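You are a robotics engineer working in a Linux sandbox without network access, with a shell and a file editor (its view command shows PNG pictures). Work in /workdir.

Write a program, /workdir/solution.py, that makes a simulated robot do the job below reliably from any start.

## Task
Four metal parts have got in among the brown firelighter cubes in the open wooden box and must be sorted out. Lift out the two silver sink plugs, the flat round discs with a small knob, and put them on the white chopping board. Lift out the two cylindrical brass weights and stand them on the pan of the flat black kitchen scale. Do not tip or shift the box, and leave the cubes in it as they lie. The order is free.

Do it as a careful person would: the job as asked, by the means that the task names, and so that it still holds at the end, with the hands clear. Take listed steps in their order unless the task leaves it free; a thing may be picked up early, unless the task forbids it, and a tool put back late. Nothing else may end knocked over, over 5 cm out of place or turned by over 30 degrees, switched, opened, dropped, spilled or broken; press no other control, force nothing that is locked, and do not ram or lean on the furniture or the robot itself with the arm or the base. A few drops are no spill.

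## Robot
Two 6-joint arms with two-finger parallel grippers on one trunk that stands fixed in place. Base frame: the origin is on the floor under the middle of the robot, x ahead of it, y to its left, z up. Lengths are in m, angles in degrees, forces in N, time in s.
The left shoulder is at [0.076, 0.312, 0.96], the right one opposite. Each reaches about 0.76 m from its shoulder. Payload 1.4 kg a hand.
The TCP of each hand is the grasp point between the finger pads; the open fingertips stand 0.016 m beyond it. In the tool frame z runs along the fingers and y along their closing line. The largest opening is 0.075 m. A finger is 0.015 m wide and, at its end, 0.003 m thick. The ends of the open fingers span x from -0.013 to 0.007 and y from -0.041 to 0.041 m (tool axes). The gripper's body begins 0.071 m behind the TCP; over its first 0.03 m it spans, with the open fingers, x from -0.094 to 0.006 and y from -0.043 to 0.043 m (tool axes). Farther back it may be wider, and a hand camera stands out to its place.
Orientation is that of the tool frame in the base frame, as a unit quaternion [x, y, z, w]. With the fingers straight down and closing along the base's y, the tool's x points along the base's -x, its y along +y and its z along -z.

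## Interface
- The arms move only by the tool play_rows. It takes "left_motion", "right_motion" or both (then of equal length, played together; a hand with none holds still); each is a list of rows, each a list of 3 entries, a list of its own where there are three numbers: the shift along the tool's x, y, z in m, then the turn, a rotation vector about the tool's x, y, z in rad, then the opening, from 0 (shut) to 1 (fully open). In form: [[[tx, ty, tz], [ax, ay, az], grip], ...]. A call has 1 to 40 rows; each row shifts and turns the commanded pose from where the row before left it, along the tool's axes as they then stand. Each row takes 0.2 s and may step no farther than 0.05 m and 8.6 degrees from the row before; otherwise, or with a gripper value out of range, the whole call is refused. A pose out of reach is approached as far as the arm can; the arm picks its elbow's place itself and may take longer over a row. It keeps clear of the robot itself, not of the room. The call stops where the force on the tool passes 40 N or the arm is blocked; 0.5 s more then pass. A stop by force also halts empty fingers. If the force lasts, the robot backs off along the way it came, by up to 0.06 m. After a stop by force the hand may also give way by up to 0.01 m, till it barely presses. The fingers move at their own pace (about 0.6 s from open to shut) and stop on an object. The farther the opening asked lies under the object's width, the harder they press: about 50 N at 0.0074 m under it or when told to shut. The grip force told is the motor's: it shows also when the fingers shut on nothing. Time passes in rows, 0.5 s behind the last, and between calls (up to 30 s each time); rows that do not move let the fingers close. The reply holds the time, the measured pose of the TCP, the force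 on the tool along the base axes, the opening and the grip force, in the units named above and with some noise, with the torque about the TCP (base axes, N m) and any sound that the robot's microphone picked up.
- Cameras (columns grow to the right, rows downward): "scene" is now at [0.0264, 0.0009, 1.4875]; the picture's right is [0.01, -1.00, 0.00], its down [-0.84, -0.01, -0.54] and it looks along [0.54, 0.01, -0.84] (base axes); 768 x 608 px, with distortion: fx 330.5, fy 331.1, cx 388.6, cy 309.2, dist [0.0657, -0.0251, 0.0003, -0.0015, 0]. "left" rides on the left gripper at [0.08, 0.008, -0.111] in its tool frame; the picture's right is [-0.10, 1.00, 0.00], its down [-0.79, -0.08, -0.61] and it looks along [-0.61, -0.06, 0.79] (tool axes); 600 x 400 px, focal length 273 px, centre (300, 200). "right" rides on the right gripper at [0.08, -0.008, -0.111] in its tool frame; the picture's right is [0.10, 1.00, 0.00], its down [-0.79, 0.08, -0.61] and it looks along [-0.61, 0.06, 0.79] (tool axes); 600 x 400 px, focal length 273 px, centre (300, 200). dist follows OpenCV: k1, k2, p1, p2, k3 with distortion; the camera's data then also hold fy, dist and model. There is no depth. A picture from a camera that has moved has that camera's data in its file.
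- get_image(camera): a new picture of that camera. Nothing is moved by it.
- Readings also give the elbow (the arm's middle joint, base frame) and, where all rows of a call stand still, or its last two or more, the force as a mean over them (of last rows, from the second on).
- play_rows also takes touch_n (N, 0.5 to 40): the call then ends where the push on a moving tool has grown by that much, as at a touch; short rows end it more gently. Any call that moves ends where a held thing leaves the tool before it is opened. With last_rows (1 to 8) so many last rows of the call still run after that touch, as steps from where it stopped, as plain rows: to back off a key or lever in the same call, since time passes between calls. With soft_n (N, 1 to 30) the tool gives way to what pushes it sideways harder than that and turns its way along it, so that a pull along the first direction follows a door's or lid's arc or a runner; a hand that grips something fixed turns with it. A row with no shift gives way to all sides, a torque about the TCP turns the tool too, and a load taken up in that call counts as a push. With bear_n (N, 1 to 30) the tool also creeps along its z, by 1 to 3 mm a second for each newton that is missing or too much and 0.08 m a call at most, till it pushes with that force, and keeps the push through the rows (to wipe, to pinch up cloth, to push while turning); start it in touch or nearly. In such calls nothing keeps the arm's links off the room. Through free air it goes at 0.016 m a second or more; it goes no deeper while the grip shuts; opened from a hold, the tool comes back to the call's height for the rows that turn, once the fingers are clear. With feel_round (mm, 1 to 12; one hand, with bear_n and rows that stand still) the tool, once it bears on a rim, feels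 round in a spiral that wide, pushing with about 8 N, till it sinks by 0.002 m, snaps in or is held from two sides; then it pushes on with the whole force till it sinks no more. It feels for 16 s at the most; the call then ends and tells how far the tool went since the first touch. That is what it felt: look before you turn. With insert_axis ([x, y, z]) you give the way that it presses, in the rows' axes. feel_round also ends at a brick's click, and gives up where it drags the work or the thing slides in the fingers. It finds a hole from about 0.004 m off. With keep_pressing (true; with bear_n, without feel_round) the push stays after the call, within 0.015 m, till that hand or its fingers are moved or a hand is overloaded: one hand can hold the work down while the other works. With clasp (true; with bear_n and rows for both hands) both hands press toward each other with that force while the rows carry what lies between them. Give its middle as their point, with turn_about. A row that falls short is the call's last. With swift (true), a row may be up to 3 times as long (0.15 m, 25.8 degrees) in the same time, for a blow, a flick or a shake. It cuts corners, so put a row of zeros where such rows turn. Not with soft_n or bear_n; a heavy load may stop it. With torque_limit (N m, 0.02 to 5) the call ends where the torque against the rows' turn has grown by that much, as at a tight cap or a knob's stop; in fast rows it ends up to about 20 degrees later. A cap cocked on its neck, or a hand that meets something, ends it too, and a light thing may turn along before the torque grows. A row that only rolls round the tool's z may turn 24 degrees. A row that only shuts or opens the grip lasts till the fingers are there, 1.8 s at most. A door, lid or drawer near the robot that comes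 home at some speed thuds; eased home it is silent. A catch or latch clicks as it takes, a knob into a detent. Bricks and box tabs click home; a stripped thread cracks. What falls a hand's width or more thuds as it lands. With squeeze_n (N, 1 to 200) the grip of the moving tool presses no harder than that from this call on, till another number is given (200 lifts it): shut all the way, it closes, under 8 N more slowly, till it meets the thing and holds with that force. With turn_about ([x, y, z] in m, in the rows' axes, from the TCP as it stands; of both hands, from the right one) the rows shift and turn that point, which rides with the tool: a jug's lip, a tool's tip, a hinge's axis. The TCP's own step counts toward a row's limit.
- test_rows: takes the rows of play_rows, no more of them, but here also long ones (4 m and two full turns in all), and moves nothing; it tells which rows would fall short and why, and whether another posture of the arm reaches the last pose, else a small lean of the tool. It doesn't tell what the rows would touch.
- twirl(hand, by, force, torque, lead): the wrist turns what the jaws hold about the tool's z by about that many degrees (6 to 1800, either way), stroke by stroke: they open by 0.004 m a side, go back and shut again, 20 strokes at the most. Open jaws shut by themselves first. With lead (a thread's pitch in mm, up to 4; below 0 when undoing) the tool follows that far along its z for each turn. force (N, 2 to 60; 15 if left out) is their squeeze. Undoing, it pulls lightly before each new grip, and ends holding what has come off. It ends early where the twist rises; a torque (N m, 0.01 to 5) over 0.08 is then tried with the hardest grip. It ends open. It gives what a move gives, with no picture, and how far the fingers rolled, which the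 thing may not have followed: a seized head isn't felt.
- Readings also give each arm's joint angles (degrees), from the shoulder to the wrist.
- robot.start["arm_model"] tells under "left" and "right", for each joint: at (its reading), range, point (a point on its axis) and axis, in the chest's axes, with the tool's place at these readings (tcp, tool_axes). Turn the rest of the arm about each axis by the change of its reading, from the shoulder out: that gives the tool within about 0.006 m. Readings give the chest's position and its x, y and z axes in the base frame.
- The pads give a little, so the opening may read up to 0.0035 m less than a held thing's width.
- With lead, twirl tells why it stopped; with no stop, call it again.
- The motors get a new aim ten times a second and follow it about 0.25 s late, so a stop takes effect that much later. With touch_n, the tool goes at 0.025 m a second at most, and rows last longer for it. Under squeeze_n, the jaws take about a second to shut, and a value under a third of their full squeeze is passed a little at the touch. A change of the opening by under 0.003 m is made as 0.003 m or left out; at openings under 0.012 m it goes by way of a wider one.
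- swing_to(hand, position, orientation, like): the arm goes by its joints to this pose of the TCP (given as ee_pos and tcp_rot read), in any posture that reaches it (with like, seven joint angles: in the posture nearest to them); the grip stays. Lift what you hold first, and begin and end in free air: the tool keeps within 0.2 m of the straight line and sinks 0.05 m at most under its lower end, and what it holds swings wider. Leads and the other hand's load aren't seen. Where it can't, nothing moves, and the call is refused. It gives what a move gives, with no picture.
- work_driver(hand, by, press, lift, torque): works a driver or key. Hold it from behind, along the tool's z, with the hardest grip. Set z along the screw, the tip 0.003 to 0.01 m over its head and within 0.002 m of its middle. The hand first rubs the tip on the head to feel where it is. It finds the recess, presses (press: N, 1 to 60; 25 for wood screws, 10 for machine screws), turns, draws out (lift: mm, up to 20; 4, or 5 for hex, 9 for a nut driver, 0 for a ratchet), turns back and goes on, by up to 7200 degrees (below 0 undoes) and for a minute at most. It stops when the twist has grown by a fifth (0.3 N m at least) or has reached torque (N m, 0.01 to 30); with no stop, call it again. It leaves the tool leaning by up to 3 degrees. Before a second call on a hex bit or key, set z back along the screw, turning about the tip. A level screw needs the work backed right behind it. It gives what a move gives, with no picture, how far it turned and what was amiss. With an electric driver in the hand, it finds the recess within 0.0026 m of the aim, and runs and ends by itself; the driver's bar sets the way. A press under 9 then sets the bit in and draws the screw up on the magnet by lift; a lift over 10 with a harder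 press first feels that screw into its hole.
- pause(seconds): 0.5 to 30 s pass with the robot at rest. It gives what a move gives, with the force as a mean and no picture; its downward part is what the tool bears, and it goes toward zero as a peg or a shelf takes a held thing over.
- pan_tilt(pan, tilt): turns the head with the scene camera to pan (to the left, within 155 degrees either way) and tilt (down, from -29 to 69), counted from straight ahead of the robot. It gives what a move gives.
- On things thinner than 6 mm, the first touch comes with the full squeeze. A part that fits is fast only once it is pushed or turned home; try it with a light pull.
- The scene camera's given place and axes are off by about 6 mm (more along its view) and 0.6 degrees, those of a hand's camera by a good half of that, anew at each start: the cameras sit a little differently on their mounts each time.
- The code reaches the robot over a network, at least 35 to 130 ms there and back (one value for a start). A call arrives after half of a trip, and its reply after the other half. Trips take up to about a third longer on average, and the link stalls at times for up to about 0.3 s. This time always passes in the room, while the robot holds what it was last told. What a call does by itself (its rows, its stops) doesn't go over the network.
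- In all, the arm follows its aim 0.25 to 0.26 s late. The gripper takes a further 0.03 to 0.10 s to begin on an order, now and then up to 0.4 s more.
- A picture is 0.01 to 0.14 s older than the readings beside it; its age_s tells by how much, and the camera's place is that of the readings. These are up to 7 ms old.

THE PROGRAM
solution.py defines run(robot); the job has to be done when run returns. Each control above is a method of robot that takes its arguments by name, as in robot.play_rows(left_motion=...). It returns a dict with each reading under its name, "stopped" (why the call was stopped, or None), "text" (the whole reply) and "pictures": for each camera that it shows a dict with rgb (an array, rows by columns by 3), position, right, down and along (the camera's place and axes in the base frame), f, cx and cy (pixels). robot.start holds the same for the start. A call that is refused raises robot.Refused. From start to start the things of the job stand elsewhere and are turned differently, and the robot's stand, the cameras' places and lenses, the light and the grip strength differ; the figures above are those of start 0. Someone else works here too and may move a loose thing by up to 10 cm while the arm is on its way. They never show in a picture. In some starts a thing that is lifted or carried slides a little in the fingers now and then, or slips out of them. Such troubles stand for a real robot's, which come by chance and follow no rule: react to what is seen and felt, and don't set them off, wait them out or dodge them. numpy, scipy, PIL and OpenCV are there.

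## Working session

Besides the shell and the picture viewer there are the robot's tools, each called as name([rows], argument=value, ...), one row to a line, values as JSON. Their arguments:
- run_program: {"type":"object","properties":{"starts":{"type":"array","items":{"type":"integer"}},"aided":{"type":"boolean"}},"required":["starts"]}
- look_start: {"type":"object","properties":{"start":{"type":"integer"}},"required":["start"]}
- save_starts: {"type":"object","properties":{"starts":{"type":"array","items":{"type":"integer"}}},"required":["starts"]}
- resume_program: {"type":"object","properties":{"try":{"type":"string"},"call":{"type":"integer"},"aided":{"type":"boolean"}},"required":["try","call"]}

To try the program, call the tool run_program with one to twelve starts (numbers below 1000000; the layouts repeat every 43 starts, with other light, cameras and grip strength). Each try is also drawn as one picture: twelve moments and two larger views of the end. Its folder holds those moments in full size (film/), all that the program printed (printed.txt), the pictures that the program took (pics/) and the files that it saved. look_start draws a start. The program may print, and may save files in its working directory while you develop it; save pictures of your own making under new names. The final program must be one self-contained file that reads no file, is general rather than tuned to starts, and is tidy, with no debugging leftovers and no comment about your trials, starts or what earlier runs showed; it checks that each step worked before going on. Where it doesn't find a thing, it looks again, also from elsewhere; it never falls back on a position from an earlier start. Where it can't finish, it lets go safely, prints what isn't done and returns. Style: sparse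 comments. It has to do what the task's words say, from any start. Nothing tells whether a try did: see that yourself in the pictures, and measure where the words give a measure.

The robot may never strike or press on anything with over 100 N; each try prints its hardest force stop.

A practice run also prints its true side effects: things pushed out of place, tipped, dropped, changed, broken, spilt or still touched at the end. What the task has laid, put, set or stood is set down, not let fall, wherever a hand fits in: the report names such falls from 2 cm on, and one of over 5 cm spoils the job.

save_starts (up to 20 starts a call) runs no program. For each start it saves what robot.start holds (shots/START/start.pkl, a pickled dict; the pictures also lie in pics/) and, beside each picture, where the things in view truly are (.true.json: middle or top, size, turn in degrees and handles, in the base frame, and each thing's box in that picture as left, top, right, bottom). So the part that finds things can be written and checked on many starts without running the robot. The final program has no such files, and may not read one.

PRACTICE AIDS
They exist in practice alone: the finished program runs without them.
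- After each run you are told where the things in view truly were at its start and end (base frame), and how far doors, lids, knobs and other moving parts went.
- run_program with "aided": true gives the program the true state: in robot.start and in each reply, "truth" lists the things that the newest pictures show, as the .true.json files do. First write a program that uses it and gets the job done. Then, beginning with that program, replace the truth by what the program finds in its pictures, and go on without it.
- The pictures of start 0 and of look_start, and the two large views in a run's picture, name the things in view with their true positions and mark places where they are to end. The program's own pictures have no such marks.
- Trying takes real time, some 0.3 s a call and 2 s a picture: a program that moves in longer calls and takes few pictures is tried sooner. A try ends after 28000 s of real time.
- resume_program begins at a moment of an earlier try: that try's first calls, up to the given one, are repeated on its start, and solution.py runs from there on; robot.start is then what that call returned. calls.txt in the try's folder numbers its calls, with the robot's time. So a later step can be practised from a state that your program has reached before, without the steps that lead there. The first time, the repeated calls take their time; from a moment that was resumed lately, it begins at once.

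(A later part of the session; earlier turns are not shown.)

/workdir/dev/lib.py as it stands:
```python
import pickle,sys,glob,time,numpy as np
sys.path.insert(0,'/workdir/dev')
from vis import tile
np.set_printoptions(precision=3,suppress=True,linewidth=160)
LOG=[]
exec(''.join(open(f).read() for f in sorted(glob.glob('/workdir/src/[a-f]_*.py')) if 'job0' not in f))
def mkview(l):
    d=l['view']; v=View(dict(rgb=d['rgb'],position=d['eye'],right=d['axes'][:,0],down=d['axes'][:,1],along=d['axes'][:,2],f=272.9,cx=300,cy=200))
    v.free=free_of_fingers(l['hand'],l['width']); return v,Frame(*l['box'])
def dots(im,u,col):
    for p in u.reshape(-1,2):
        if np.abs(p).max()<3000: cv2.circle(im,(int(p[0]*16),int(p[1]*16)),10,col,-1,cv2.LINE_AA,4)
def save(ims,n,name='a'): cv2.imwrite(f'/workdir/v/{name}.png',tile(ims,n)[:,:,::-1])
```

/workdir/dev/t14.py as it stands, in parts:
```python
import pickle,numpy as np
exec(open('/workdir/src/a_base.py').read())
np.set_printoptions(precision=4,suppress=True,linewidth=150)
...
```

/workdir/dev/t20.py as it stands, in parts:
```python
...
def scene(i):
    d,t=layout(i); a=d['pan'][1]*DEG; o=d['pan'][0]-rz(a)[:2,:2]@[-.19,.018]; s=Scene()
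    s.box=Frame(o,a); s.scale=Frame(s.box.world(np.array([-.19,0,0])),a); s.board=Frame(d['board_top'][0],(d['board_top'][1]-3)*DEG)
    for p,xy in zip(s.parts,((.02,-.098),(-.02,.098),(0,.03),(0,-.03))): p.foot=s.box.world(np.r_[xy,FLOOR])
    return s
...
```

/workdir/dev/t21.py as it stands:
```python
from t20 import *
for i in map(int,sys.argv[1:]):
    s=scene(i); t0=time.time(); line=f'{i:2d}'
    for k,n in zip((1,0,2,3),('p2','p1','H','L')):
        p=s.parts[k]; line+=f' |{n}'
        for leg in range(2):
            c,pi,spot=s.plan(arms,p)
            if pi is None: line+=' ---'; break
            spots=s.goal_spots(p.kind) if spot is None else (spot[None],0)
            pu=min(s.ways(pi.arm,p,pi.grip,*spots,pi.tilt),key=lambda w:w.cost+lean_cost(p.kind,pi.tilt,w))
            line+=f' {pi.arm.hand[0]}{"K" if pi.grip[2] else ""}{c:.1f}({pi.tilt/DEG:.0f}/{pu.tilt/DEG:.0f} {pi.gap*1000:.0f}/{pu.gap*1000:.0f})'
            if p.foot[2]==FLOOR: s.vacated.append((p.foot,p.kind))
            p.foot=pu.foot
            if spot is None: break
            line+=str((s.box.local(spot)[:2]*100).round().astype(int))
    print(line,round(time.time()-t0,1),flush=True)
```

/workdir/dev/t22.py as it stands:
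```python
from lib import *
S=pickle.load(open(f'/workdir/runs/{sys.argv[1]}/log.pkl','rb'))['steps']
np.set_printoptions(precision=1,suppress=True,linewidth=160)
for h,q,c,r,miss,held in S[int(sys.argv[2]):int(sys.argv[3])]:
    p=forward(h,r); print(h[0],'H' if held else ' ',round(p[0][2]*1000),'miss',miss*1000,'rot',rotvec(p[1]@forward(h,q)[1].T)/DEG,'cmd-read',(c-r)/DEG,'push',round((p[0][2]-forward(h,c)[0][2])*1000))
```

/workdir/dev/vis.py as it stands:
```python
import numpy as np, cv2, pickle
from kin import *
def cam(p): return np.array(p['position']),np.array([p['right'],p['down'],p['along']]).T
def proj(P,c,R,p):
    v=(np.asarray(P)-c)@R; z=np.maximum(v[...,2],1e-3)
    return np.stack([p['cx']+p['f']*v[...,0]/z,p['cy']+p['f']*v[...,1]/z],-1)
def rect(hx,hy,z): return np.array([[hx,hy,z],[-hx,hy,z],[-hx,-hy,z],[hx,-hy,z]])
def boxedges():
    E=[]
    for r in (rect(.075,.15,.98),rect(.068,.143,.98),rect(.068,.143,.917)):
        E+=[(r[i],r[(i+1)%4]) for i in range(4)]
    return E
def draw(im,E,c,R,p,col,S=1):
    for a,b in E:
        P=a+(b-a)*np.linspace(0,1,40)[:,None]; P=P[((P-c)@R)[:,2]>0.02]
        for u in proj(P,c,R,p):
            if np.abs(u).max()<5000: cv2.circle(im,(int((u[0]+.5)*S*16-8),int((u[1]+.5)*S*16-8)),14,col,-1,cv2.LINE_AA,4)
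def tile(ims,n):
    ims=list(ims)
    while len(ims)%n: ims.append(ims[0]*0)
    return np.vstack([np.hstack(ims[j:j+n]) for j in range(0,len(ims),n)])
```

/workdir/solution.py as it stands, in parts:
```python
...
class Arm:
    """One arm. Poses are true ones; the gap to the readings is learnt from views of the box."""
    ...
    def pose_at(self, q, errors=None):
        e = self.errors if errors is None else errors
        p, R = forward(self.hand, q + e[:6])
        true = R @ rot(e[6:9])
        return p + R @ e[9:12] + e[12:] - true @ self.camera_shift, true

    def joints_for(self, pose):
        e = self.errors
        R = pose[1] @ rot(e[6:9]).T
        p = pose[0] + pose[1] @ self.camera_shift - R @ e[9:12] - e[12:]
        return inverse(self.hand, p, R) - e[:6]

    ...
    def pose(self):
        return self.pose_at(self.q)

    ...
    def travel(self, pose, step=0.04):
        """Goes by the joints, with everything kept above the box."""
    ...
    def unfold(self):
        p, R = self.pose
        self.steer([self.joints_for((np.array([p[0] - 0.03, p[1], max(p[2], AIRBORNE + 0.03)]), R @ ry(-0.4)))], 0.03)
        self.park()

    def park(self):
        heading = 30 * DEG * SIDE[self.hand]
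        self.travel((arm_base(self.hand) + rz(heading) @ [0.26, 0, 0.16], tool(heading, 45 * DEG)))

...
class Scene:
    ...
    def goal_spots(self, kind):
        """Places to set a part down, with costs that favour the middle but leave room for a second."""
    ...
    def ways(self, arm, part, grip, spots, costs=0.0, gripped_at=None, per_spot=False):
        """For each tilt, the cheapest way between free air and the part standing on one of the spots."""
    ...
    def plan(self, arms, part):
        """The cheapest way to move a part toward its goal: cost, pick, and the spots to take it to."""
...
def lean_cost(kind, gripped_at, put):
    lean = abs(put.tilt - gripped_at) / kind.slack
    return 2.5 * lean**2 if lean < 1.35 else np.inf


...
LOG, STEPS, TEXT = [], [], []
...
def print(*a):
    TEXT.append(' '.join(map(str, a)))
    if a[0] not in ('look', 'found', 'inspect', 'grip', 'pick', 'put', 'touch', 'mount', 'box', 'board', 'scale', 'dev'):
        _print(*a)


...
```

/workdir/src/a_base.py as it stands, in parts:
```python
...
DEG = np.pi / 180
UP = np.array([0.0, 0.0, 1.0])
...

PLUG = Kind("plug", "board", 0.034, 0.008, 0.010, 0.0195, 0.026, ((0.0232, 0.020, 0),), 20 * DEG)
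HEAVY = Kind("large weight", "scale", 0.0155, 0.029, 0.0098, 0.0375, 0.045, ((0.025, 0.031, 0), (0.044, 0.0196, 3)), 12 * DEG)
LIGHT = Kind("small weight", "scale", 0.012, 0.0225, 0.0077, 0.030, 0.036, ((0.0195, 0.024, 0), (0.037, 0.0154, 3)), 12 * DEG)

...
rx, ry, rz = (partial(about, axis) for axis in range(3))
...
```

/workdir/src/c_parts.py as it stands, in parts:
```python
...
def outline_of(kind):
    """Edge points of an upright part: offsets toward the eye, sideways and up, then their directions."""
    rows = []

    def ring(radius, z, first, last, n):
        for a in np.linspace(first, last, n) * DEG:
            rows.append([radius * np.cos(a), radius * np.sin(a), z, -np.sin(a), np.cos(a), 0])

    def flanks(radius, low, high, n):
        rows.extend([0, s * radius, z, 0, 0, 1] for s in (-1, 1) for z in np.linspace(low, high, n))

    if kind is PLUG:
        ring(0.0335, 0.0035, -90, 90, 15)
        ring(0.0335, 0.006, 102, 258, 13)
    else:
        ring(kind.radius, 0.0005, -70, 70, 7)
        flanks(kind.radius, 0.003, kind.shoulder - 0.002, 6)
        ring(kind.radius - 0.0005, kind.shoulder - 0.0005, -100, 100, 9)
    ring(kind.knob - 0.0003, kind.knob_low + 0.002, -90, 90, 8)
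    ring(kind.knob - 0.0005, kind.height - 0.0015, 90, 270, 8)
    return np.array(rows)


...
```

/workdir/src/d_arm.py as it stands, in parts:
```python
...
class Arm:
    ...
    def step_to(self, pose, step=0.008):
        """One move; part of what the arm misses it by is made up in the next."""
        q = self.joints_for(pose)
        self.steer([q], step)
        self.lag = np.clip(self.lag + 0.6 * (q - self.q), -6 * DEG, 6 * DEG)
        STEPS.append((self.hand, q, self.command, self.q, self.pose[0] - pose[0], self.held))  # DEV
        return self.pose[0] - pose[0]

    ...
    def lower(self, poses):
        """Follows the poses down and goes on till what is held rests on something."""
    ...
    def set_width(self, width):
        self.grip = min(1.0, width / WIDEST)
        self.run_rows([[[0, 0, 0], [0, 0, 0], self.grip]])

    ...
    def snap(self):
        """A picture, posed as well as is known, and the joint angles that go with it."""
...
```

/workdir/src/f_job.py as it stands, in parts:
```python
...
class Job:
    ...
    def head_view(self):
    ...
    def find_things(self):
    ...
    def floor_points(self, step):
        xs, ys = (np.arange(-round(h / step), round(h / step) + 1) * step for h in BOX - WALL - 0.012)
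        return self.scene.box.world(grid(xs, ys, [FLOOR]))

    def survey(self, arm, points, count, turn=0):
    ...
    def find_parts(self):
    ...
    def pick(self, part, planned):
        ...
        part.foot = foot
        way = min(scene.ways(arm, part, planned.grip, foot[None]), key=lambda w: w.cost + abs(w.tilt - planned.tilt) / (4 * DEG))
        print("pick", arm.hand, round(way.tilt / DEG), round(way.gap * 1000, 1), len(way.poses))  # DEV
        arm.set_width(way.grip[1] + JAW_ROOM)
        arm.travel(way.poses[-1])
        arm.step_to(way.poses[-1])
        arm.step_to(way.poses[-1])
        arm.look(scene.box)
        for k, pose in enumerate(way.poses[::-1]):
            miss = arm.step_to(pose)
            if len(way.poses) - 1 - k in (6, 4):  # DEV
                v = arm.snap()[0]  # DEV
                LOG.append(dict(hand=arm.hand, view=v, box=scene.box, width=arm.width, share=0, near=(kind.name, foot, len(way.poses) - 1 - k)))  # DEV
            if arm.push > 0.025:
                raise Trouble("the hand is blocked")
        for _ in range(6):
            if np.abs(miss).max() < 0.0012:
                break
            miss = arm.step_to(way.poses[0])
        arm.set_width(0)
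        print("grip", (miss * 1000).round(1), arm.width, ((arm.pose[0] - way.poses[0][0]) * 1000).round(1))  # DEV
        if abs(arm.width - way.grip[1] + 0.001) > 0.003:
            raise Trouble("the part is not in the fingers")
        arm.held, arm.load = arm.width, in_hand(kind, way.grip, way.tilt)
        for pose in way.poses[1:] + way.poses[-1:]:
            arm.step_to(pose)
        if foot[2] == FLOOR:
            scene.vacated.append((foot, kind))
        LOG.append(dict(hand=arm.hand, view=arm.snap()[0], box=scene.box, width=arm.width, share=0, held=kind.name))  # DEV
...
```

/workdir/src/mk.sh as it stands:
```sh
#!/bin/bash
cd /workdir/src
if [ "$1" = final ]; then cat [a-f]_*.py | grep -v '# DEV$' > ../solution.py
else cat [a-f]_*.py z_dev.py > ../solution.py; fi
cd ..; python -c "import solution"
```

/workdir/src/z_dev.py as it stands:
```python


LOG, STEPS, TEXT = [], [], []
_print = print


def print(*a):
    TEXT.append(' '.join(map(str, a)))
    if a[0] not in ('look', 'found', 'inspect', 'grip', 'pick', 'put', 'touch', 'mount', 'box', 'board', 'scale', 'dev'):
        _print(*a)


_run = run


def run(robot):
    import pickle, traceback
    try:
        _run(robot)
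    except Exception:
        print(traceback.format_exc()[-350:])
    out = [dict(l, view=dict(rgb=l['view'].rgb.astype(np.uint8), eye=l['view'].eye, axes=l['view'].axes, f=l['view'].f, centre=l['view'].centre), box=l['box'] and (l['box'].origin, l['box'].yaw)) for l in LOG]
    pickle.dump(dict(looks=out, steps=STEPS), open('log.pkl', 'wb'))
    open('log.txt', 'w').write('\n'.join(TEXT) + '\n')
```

```bash
cd /workdir; cat > dev/exp2.py <<'EOF'

STEPS=[];LOG=[]
def run(robot):
    np.set_printoptions(precision=1,suppress=True,linewidth=160)
    arm=Arm(robot,'left'); arm.grip=0.0
    ims=[]
    def note(tag,r):
        print(tag,r['clock'],r['left_width'],r['left_finger_force'],r['stopped'])
        ims.append(robot.get_image(camera='left')['pictures']['left']['rgb'][60:240,200:400])
    note('start',robot.start)
    for k in range(3): note('rest',robot.pause(seconds=4))
    R=arm.pose[1]
    for k in range(8):
        r=robot.play_rows(left_motion=[[(R.T@np.array([0,-0.008,0.002])).tolist(),[0,0,0],0.0]]*2); note('move',r)
        if r['stopped']: print(r['text']); break
    while len(ims)%6: ims.append(ims[-1]*0)
    cv2.imwrite('seq.png',np.vstack([np.hstack(ims[i:i+6]) for i in range(0,len(ims),6)])[:,:,::-1])
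EOF
cat src/[a-e]_*.py dev/exp2.py > solution.py
```

```text
(no output)
```

resume_program(try="runs/018_start10", call=190)

```text
start 10: the program ran to its end; ended at 246 s after 11 calls; force stops 0; side effects: sink drain2 plug was dropped, not set down; plug was let fall 8 cm into its place; picture: runs/019_start10/film.png
truly, at the start (base frame, m): plug middle [0.47, 0.271, 0.93], turned 90.0 degrees; chopping board top [0.648, -0.147, 0.919], turned -85.0 degrees; plug middle [0.51, 0.075, 0.93], turned 90.0 degrees; two hundred gram weight middle [0.49, 0.143, 0.94], turned 90.0 degrees; kitchen scale pan top [0.68, 0.155, 0.928], turned 180.0 degrees; hundred gram weight middle [0.49, 0.203, 0.935], turned 90.0 degrees; firelighter cube middle [0.535, 0.273, 0.926], turned 90.0 degrees; chopping board middle [0.648, -0.147, 0.914], turned -88.0 degrees; firelighter cube middle [0.445, 0.143, 0.926], turned 90.0 degrees; kindling box middle [0.49, 0.173, 0.945], turned -180.0 degrees; firelighter cube middle [0.535, 0.203, 0.926], turned 90.0 degrees; kitchen scale tare button middle [0.625, 0.259, 0.929], slid to -0.0 (shut 0.0, open 0.002)
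truly, at the end (base frame, m): plug middle [0.47, 0.271, 0.93], turned 90.0 degrees; chopping board top [0.648, -0.147, 0.919], turned -85.0 degrees; plug middle [0.521, 0.201, 0.941], turned 105.0 degrees; two hundred gram weight middle [0.647, 0.124, 0.951], turned 81.0 degrees; kitchen scale pan top [0.68, 0.155, 0.928], turned -180.0 degrees; hundred gram weight middle [0.65, 0.182, 0.946], turned 91.0 degrees; firelighter cube middle [0.445, 0.143, 0.926], turned 90.0 degrees; kindling box middle [0.49, 0.173, 0.945], turned 180.0 degrees; firelighter cube middle [0.532, 0.239, 0.926], turned 91.0 degrees; kitchen scale middle [0.68, 0.173, 0.919], turned -180.0 degrees; firelighter cube middle [0.535, 0.273, 0.926], turned 90.0 degrees; kitchen scale tare button middle [0.625, 0.259, 0.929], slid to -0.0 (shut 0.0, open 0.002); chopping board middle [0.648, -0.147, 0.914], turned -88.0 degrees; island chest top drawer middle [0.61, -0.016, 0.785], slid to 0.0 (shut 0.0, open 0.44); island chest second drawer middle [0.61, -0.016, 0.655], slid to 0.0 (shut 0.0, open 0.44)
truly, parts that move: kitchen scale tare button slides from 0 (shut) to 2 (open) mm: -0 at the start, -0 to -0 on the way, -0 at the end; island chest top drawer slides from 0 (shut) to 440 (open) mm: 0 at the start, 0 to 0 on the way, 0 at the end; island chest second drawer slides from 0 (shut) to 440 (open) mm: 0 at the start, 0 to 0 on the way, 0 at the end; island chest third drawer slides from 0 (shut) to 440 (open) mm: 0 at the start, 0 to 0 on the way, 0 at the end
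start 229.4 0.0187 56.3 None
rest 234.0 0.0187 55.9 None
rest 238.7 0.0187 56.3 None
rest 243.4 0.0187 56.5 None
move 244.5 0.0187 56.3 None
move 246.2 0.0 42.1 stopped in row 2 (left hand): the held thing left the tool; the commanded pose is now the measured one
clock: 246.2
left_ee_pos: [0.5043, 0.0442, 1.0621]
left_tcp_rot: [0.178, 0.903, -0.081, 0.383]
left_wrist_force: [0.8, -1.2, 0.4]
left_ft_torque: [-0.01, 0.0, 0.0]
left_width: 0.0
left_finger_force: 42.1
left_joint angles: [31.3, 23.5, 0.0, 66.8, 43.9, 95.9, 6.4]
left_elbow: [0.1671, 0.2349, 1.2019]
right_ee_pos: [0.2885, -0.4324, 1.143]
right_tcp_rot: [0.23, 0.872, -0.126, 0.413]
right_wrist_force: [-0.8, -0.2, -0.5]
right_ft_torque: [-0.01, -0.02, 0.02]
right_width: 0.0749
right_finger_force: 0.2
right_joint angles: [-28.5, -28.8, 0.0, 99.7, 58.0, 92.5, -0.2]
right_elbow: [-0.0341, -0.2489, 1.1911]
left joints allow a turn about the tool's z of: [120.0, -110.0]
chest position: [-0.0002, -0.0001, 0.96]
chest axes: [[1.0, 0.0, 0.0], [0.0, 1.0, 0.0], [0.0, 0.0, 1.0]]
head pan, tilt: [-2.9, 48.0]
stopped in row 2 (left hand): the held thing left the tool; the commanded pose is now the measured one
```

```bash
cd /workdir; for s in 0 2 3 4 5 6 7 8 9 10 11; do echo $s $(grep '^touch' runs/018_start$s/log.txt | tr -d '[]' | awk '{printf "%s(%s)  ", $4, $5}'); done; cat > dev/t25.py <<'EOF'
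from lib import *
ims=[]
for r in sys.argv[2:]:
    L=pickle.load(open(f'/workdir/runs/{r}/log.pkl','rb'))['looks']
    ims+=[cv2.resize(l['view']['rgb'][90:250,225:375],None,fx=2,fy=2,interpolation=cv2.INTER_CUBIC) for l in L if sys.argv[1] in l.get('held','')]
save(ims,4,'a')
EOF
python dev/t25.py weight 018_start10 018_start8 018_start0
```

```text
0 -0.(7.7) -0.4(8.7) 1.4(7.1) 1.5(10.7) -9.1(18.9)
2 0.4(12.2) -0.4(10.5) 0.1(15.1) -4.1(16.9)
3 -0.4(8.8) -1.4(10.2) -4.3(21.5) 0.4(9.4) 1.2(8.8)
4 2.6(8.7)
5 1.2(8.2) 3.4(6.5) -3.5(11.5) 0.3(23.5) -2.(6.4)
6 -2.3(8.9) 3.2(14.7) -2.5(8.0) -1.5(16.8) -2.(17.2)
7 0.3(9.6) 0.1(4.1) 0.(4.8) 2.8(4.8)
8 1.2(10.8) -0.8(8.9) -5.1(21.4)
9 0.4(7.3) -0.1(12.3) -1.7(7.7) 1.8(8.9)
10 -1.5(6.4) 8.6(4.4)
11 -1.(4.6) 0.1(14.0) -2.5(7.0) 1.4(6.6)
```

View /workdir/v/a.png

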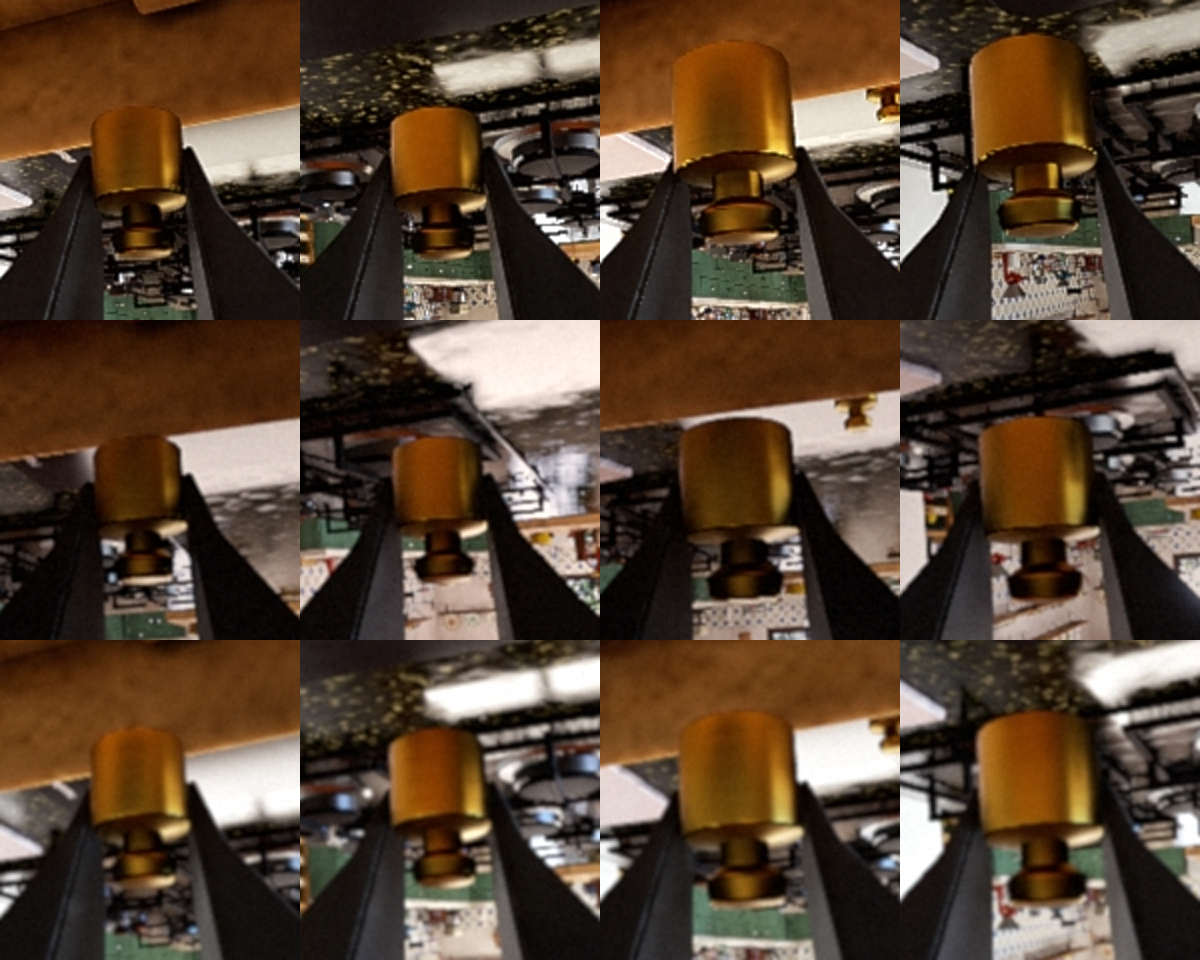

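```bash
cd /workdir; python - <<'EOF'
p='src/f_job.py'; s=open(p).read()
a=s.index("        for _ in range(6):\n            if np.abs(miss)"); b=s.index('        arm.set_width(0)\n')
s=s[:a]+'''        if kind is PLUG:
            arm.lower(way.poses[:1])
            print("dev depth", round(way.tilt / DEG), ((arm.pose[0] - way.poses[0][0]) * 1000).round(1), round(arm.push * 1000, 1))  # DEV
            LOG.append(dict(hand=arm.hand, view=arm.snap()[0], box=scene.box, width=arm.width, share=0, held="deep"))  # DEV
        for _ in range(6):
            if np.abs(miss).max() < 0.0012 or kind is PLUG:
                break
            miss = arm.step_to(way.poses[0])
'''+s[b:]
open(p,'w').write(s)
p='src/a_base.py'; s=open(p).read()
s=s.replace("((0.025, 0.031, 0), (0.044, 0.0196, 3))","((0.016, 0.031, 0), (0.025, 0.031, 1.5), (0.044, 0.0196, 4))")
s=s.replace("((0.0195, 0.024, 0), (0.037, 0.0154, 3))","((0.0145, 0.024, 0), (0.0195, 0.024, 1.5), (0.037, 0.0154, 4))")
open(p,'w').write(s)
p='src/z_dev.py'; s=open(p).read()
s=s.replace("if a[0] not in","if a[0].split()[0] not in").replace("print(traceback.format_exc()[-350:])","print('dev', traceback.format_exc()); _print(traceback.format_exc().splitlines()[-1][:150])")
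open(p,'w').write(s)
EOF
src/mk.sh; python dev/t21.py 0 1 4 6 8 10 18
```

```text
 0 |p2 l0.9(48/50 11/21) |p1 l4.8(18/20 11/11)[-2 10] r1.6(46/46 10/39) |H l0.6(40/40 12/20) |L l0.6(40/42 11/13) 7.7
 1 |p2 r0.4(18/18 11/50) |p1 l1.7(28/40 11/10) |H l0.2(26/26 13/30) |L l0.3(28/28 18/14) 10.5
 4 |p2 r1.3(42/42 11/41) |p1 l4.7(26/28 11/11)[-2 10] r1.4(46/46 12/37) |H l0.7(42/42 12/19) |L l0.9(42/44 11/11) 6.5
 6 |p2 r1.2(44/44 10/40) |p1 l5.0(32/34 10/11)[-2 10] r1.3(46/46 10/31) |H lK3.2(48/52 10/12) |L lK5.6(54/56 11/11) 13.0
 8 |p2 r1.4(46/46 11/39) |p1 l4.5(28/32 11/10)[ 0 21] r0.3(30/30 26/42) |H l0.6(40/40 11/22) |L l0.7(42/44 13/12) 7.3
10 |p2 l0.7(44/44 11/12) |p1 l5.2(20/22 11/11)[-2 10] r2.0(46/46 10/39) |H l0.6(40/40 13/20) |L l1.2(40/40 12/10) 7.6
18 |p2 r0.7(34/34 11/44) |p1 l7.1(34/44 8/11)[-2 10] r1.1(46/48 10/24) |H lK6.1(56/58 10/13) |L rK7.4(54/56 11/12) 16.4
```

run_program(starts=[4,8,10])

```text
start 4: the program ran to its end; ended at 213 s after 190 calls; force stops 0; side effects: weight200 tipped; weight200 was dropped, not set down; picture: runs/020_start4/film.png
truly, at the start (base frame, m): plug middle [0.47, 0.224, 0.93], turned 90.0 degrees; chopping board top [0.72, -0.266, 0.919], turned 28.0 degrees; plug middle [0.51, 0.028, 0.93], turned 90.0 degrees; two hundred gram weight middle [0.49, 0.096, 0.94], turned 90.0 degrees; kitchen scale pan top [0.68, 0.108, 0.928], turned 180.0 degrees; hundred gram weight middle [0.49, 0.156, 0.935], turned 90.0 degrees; firelighter cube middle [0.535, 0.226, 0.926], turned 90.0 degrees; kindling box middle [0.49, 0.126, 0.945], turned -180.0 degrees; firelighter cube middle [0.535, 0.156, 0.926], turned 90.0 degrees; kitchen scale tare button middle [0.625, 0.212, 0.929], slid to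 -0.0 (shut 0.0, open 0.002); kitchen scale middle [0.68, 0.126, 0.919], turned 180.0 degrees
truly, at the end (base frame, m): plug middle [0.47, 0.224, 0.93], turned 90.0 degrees; chopping board top [0.72, -0.266, 0.919], turned 28.0 degrees; plug middle [0.626, -0.191, 0.932], turned 115.0 degrees; two hundred gram weight middle [0.469, 0.059, 0.932], turned 106.0 degrees; kitchen scale pan top [0.68, 0.108, 0.928], turned 180.0 degrees; hundred gram weight middle [0.649, 0.135, 0.946], turned 77.0 degrees; kindling box middle [0.49, 0.126, 0.945], turned -180.0 degrees; firelighter cube middle [0.535, 0.156, 0.926], turned 90.0 degrees; kitchen scale middle [0.68, 0.126, 0.919], turned 180.0 degrees; kitchen scale tare button middle [0.625, 0.212, 0.929], slid to -0.0 (shut 0.0, open 0.002); firelighter cube middle [0.535, 0.226, 0.926], turned 90.0 degrees; chopping board middle [0.72, -0.266, 0.914], turned 25.0 degrees
truly, parts that move: kitchen scale tare button slides from 0 (shut) to 2 (open) mm: -0 at the start, -0 to -0 on the way, -0 at the end; island chest top drawer slides from 0 (shut) to 440 (open) mm: 0 at the start, 0 to 0 on the way, 0 at the end
<run_path>.Trouble: the left arm stopped: stopped in row 7 (left hand): the held thing left the tool; the commanded pose is now the measured one

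start 8: the program ran to its end; ended at 131 s after 107 calls; force stops 0; side effects: none; picture: runs/020_start8/film.png
truly, at the start (base frame, m): plug middle [0.47, 0.248, 0.93], turned 90.0 degrees; chopping board top [0.708, -0.216, 0.919], turned -74.0 degrees; plug middle [0.51, 0.052, 0.93], turned 90.0 degrees; two hundred gram weight middle [0.49, 0.12, 0.94], turned 90.0 degrees; kitchen scale pan top [0.68, 0.132, 0.928], turned 180.0 degrees; hundred gram weight middle [0.49, 0.18, 0.935], turned 90.0 degrees; firelighter cube middle [0.445, 0.12, 0.926], turned 90.0 degrees; kindling box middle [0.49, 0.15, 0.945], turned -180.0 degrees; firelighter cube middle [0.535, 0.25, 0.926], turned 90.0 degrees; firelighter cube middle [0.535, 0.18, 0.926], turned 90.0 degrees; kitchen scale tare button middle [0.625, 0.236, 0.929], slid to -0.0 (shut 0.0, open 0.002); kitchen scale middle [0.68, 0.15, 0.919], turned 180.0 degrees
truly, at the end (base frame, m): chopping board top [0.708, -0.216, 0.919], turned -74.0 degrees; plug middle [0.51, 0.052, 0.93], turned 90.0 degrees; two hundred gram weight middle [0.484, 0.177, 0.94], turned 86.0 degrees; kindling box middle [0.49, 0.15, 0.945], turned 180.0 degrees; firelighter cube middle [0.445, 0.12, 0.926], turned 90.0 degrees; kitchen scale tare button middle [0.625, 0.236, 0.929], slid to -0.0 (shut 0.0, open 0.002); kitchen scale middle [0.68, 0.15, 0.919], turned 180.0 degrees; chopping board middle [0.708, -0.216, 0.914], turned -77.0 degrees
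truly, parts that move: kitchen scale tare button slides from 0 (shut) to 2 (open) mm: -0 at the start, -0 to -0 on the way, -0 at the end; island chest top drawer slides from 0 (shut) to 440 (open) mm: 0 at the start, 0 to 0 on the way, 0 at the end
<run_path>.Trouble: the part is not in the fingers

start 10: the program ran to its end; ended at 74 s after 53 calls; force stops 0; side effects: none; picture: runs/020_start10/film.png
truly, at the start (base frame, m): plug middle [0.47, 0.271, 0.93], turned 90.0 degrees; chopping board top [0.648, -0.147, 0.919], turned -85.0 degrees; plug middle [0.51, 0.075, 0.93], turned 90.0 degrees; two hundred gram weight middle [0.49, 0.143, 0.94], turned 90.0 degrees; kitchen scale pan top [0.68, 0.155, 0.928], turned 180.0 degrees; hundred gram weight middle [0.49, 0.203, 0.935], turned 90.0 degrees; firelighter cube middle [0.535, 0.273, 0.926], turned 90.0 degrees; chopping board middle [0.648, -0.147, 0.914], turned -88.0 degrees; firelighter cube middle [0.445, 0.143, 0.926], turned 90.0 degrees; kindling box middle [0.49, 0.173, 0.945], turned -180.0 degrees; firelighter cube middle [0.535, 0.203, 0.926], turned 90.0 degrees; kitchen scale tare button middle [0.625, 0.259, 0.929], slid to -0.0 (shut 0.0, open 0.002)
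truly, at the end (base frame, m): plug middle [0.47, 0.271, 0.93], turned 90.0 degrees; chopping board top [0.648, -0.147, 0.919], turned -85.0 degrees; plug middle [0.51, 0.075, 0.93], turned 90.0 degrees; two hundred gram weight middle [0.49, 0.143, 0.94], turned 90.0 degrees; kitchen scale pan top [0.68, 0.155, 0.928], turned 180.0 degrees; hundred gram weight middle [0.491, 0.189, 0.935], turned 88.0 degrees; kindling box middle [0.49, 0.173, 0.945], turned 180.0 degrees; firelighter cube middle [0.535, 0.203, 0.926], turned 90.0 degrees; firelighter cube middle [0.445, 0.143, 0.926], turned 90.0 degrees; firelighter cube middle [0.535, 0.273, 0.926], turned 90.0 degrees; kitchen scale middle [0.68, 0.173, 0.919], turned 180.0 degrees; island chest top drawer middle [0.61, -0.016, 0.785], slid to 0.0 (shut 0.0, open 0.44); chopping board middle [0.648, -0.147, 0.914], turned -88.0 degrees; island chest second drawer middle [0.61, -0.016, 0.655], slid to 0.0 (shut 0.0, open 0.44)
truly, parts that move: kitchen scale tare button slides from 0 (shut) to 2 (open) mm: -0 at the start, -0 to -0 on the way, -0 at the end; island chest top drawer slides from 0 (shut) to 440 (open) mm: 0 at the start, 0 to 0 on the way, 0 at the end; island chest second drawer slides from 0 (shut) to 440 (open) mm: 0 at the start, 0 to 0 on the way, 0 at the end
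<run_path>.Trouble: the left arm stopped: stopped in row 2 (left hand): the held thing left the tool; the commanded pose is now the measured one
```

```bash
cd /workdir; for s in 4 8 10; do echo == $s; grep '^inspect\|^pick\|^grip\|^put\|^touch\|^dev depth' runs/020_start$s/log.txt | cut -c1-120; python dev/t22.py 020_start$s -5 1000 | cut -c1-50; done
```

```text
== 4
inspect small weight [1.5 0.  0. ] 0.26
pick left 40 13.9 11
grip [0.2 0.4 0.1] 0.0232 [ 0.6  0.2 -0.3]
put left 42 20.0 10 [0.639 0.135 0.928]
touch [ 3.7 -0.5  2.7] 10.4
inspect plug [0.5 0.  0. ] 0.32
pick right 40 11.5 11
dev depth 40 [ 0.5  0.9 -5.5] 4.8
grip [-0.4 -0.8 -1.7] 0.0192 [ 1.   0.5 -5.2]
put right 40 41.7 10 [ 0.619 -0.197  0.919]
touch [ 1.6  0.3 -6.7] 9.1
inspect large weight [ 0.5 -0.5  0. ] 0.23
pick left 44 10.0 11
grip [-0.8  0.3 -0. ] 0.0298 [-0.6 -0.2 -2.1]
put left 46 13.4 10 [0.639 0.075 0.928]
l H 985 miss [-0.6 -0.2 -1. ] rot [-0.   0.1  0.1]
l H 997 miss [-0.4 -0.1 -1.3] rot [-0.   0.1  0.1]
l H 1011 miss [-0.5 -0.3  0.3] rot [0.  0.1 0. ] c
l H 1024 miss [0.2 0.4 1.4] rot [-0.3 -0.4  0.1] c
l H 1024 miss [0.  0.4 1.9] rot [-0.1 -0.3 -0. ] c
== 8
inspect small weight [1. 0. 0.] 0.22
pick left 42 13.4 11
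grip [-0.6  0.2 -0. ] 0.0234 [-0.4  0.2 -0.6]
put left 42 19.2 10 [0.648 0.159 0.928]
touch [ 2.6 -0.3  0.9] 5.1
inspect large weight [ 0.  -0.5  0. ] 0.22
pick left 44 10.3 11
grip [ 0.2 -0.1 -1.1] 0.0 [-0.2 -0.1 -1.8]
l   952 miss [ 0.3 -0.4  0.3] rot [-0.  -0.1  0. ]
l   945 miss [-0.6  0.2  1.2] rot [-0.  -0.1  0. ]
l   938 miss [-0.3 -0.2 -0.1] rot [-0.1 -0.1  0.1]
l   934 miss [-0.1 -0.2  0.2] rot [-0.1 -0.1  0.1]
l   930 miss [ 0.2 -0.1 -1.1] rot [ 0.1 -0.1 -0.2]
== 10
inspect small weight [ 3.5 -6.5  0. ] 0.23
pick left 38 12.2 11
grip [ 0.9  0.3 -0.1] 0.023 [ 0.8  0.1 -0.6]
l H 958 miss [-2.   1.5 -6.6] rot [ 0.3  1.3 -0.1]
l H 970 miss [-1.6  0.1 -4.6] rot [ 0.2  0.8 -0.1]
l H 986 miss [ 0.2 -0.9 -1.2] rot [ 0.2  0.3 -0.1]
l H 998 miss [ 0.2  1.2 -0.9] rot [-0.  -0.3  0.1]
l H 1010 miss [-0.6  0.7 -0.6] rot [ 0.  -0.2  0. 
```

```bash
cd /workdir; python dev/t25.py '' 020_start4 020_start8 2>&1 | tail -3; sed -i "s/if sys.argv\[1\] in l.get('held','')/if l.get('held') and sys.argv[1] in l['held']/" dev/t25.py; python dev/t25.py '' 020_start4 020_start8
```

```text
(no output)
```

View /workdir/v/a.png

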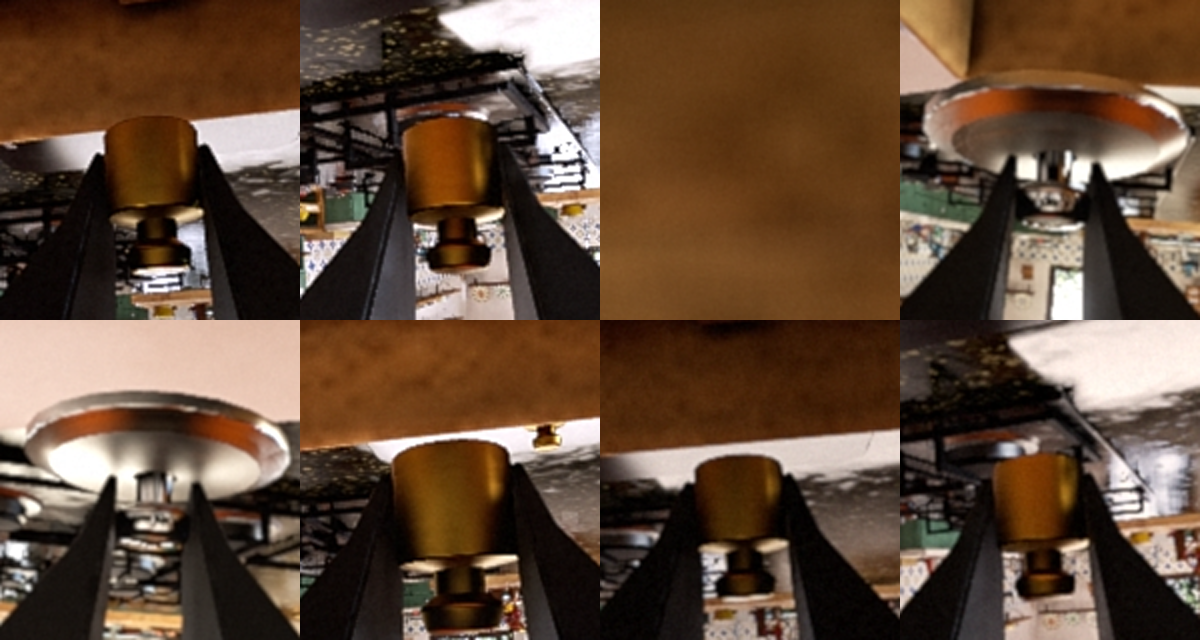

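```bash
cd /workdir; python - <<'EOF'
p='src/f_job.py'; s=open(p).read()
a=s.index("        if kind is PLUG:\n            arm.lower"); b=s.index('        for _ in range(6):\n')
s=s[:a]+s[b:]
s=s.replace(" or kind is PLUG:",":")
a=s.index("            if len(way.poses) - 1 - k in"); b=s.index('            if arm.push > 0.025')
s=s[:a]+s[b:]
s=s.replace("for k, pose in enumerate(way.poses[::-1]):","for pose in way.poses[::-1]:")
open(p,'w').write(s)
p='src/a_base.py'; s=open(p).read()
s=s.replace("((0.0232, 0.020, 0),)","((0.018, 0.020, 0), (0.0232, 0.020, 3))")
open(p,'w').write(s)
EOF
cat > dev/exp3.py <<'EOF'


def _run(robot):
    job=Job(robot); scene=job.scene
    for arm in job.arms: arm.unfold()
    job.find_things(); job.find_parts(); job.head_view()
    rng=np.random.default_rng(int(abs(scene.box.origin[1])*1e6))
    for k in (rng.permutation(4)):
        part=scene.parts[k]
        try:
            cost,way,spot=scene.plan(job.arms,part)
            if way is None: continue
            arm=way.arm; picked=job.pick(part,way)
            spots=scene.goal_spots(part.kind) if spot is None else (spot[None],0.0)
            put=min(scene.ways(arm,part,picked.grip,*spots,picked.tilt),key=lambda w:w.cost+lean_cost(part.kind,picked.tilt,w))
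            f=rng.uniform(0.05,0.9); q=arm.q+(arm.joints_for(put.poses[-1])-arm.q)*f
            arm.travel(arm.pose_at(q),0.03)
        except Trouble as t:
            print('trouble',t); f=-1
        where=arm.pose[0]; arm.held,arm.load=None,np.zeros((0,3))
        arm.set_width(0.04); part.foot=None
        arm.step_to((arm.pose[0]+0.03*UP,arm.pose[1] @ ry(-0.2)),0.02) if arm.pose[0][2]>1.0 else [arm.step_to(p) for p in way.poses if p[0][2]>arm.pose[0][2]]
        arm.park(); job.head_view()
        truth=robot.get_image(camera='scene').get('truth')
        LOG.append(dict(LOG[-1],hand='drop',kind=part.kind.name,truth=truth,f=f,where=where))
        points=job.floor_points(0.04)
        for arm in job.arms:
            job.survey(arm,np.vstack([points,points+0.025*UP]),3,5*k); arm.park()
EOF
src/mk.sh; cat dev/exp3.py >> solution.py; python -c "import solution"
```

```text
(no output)
```

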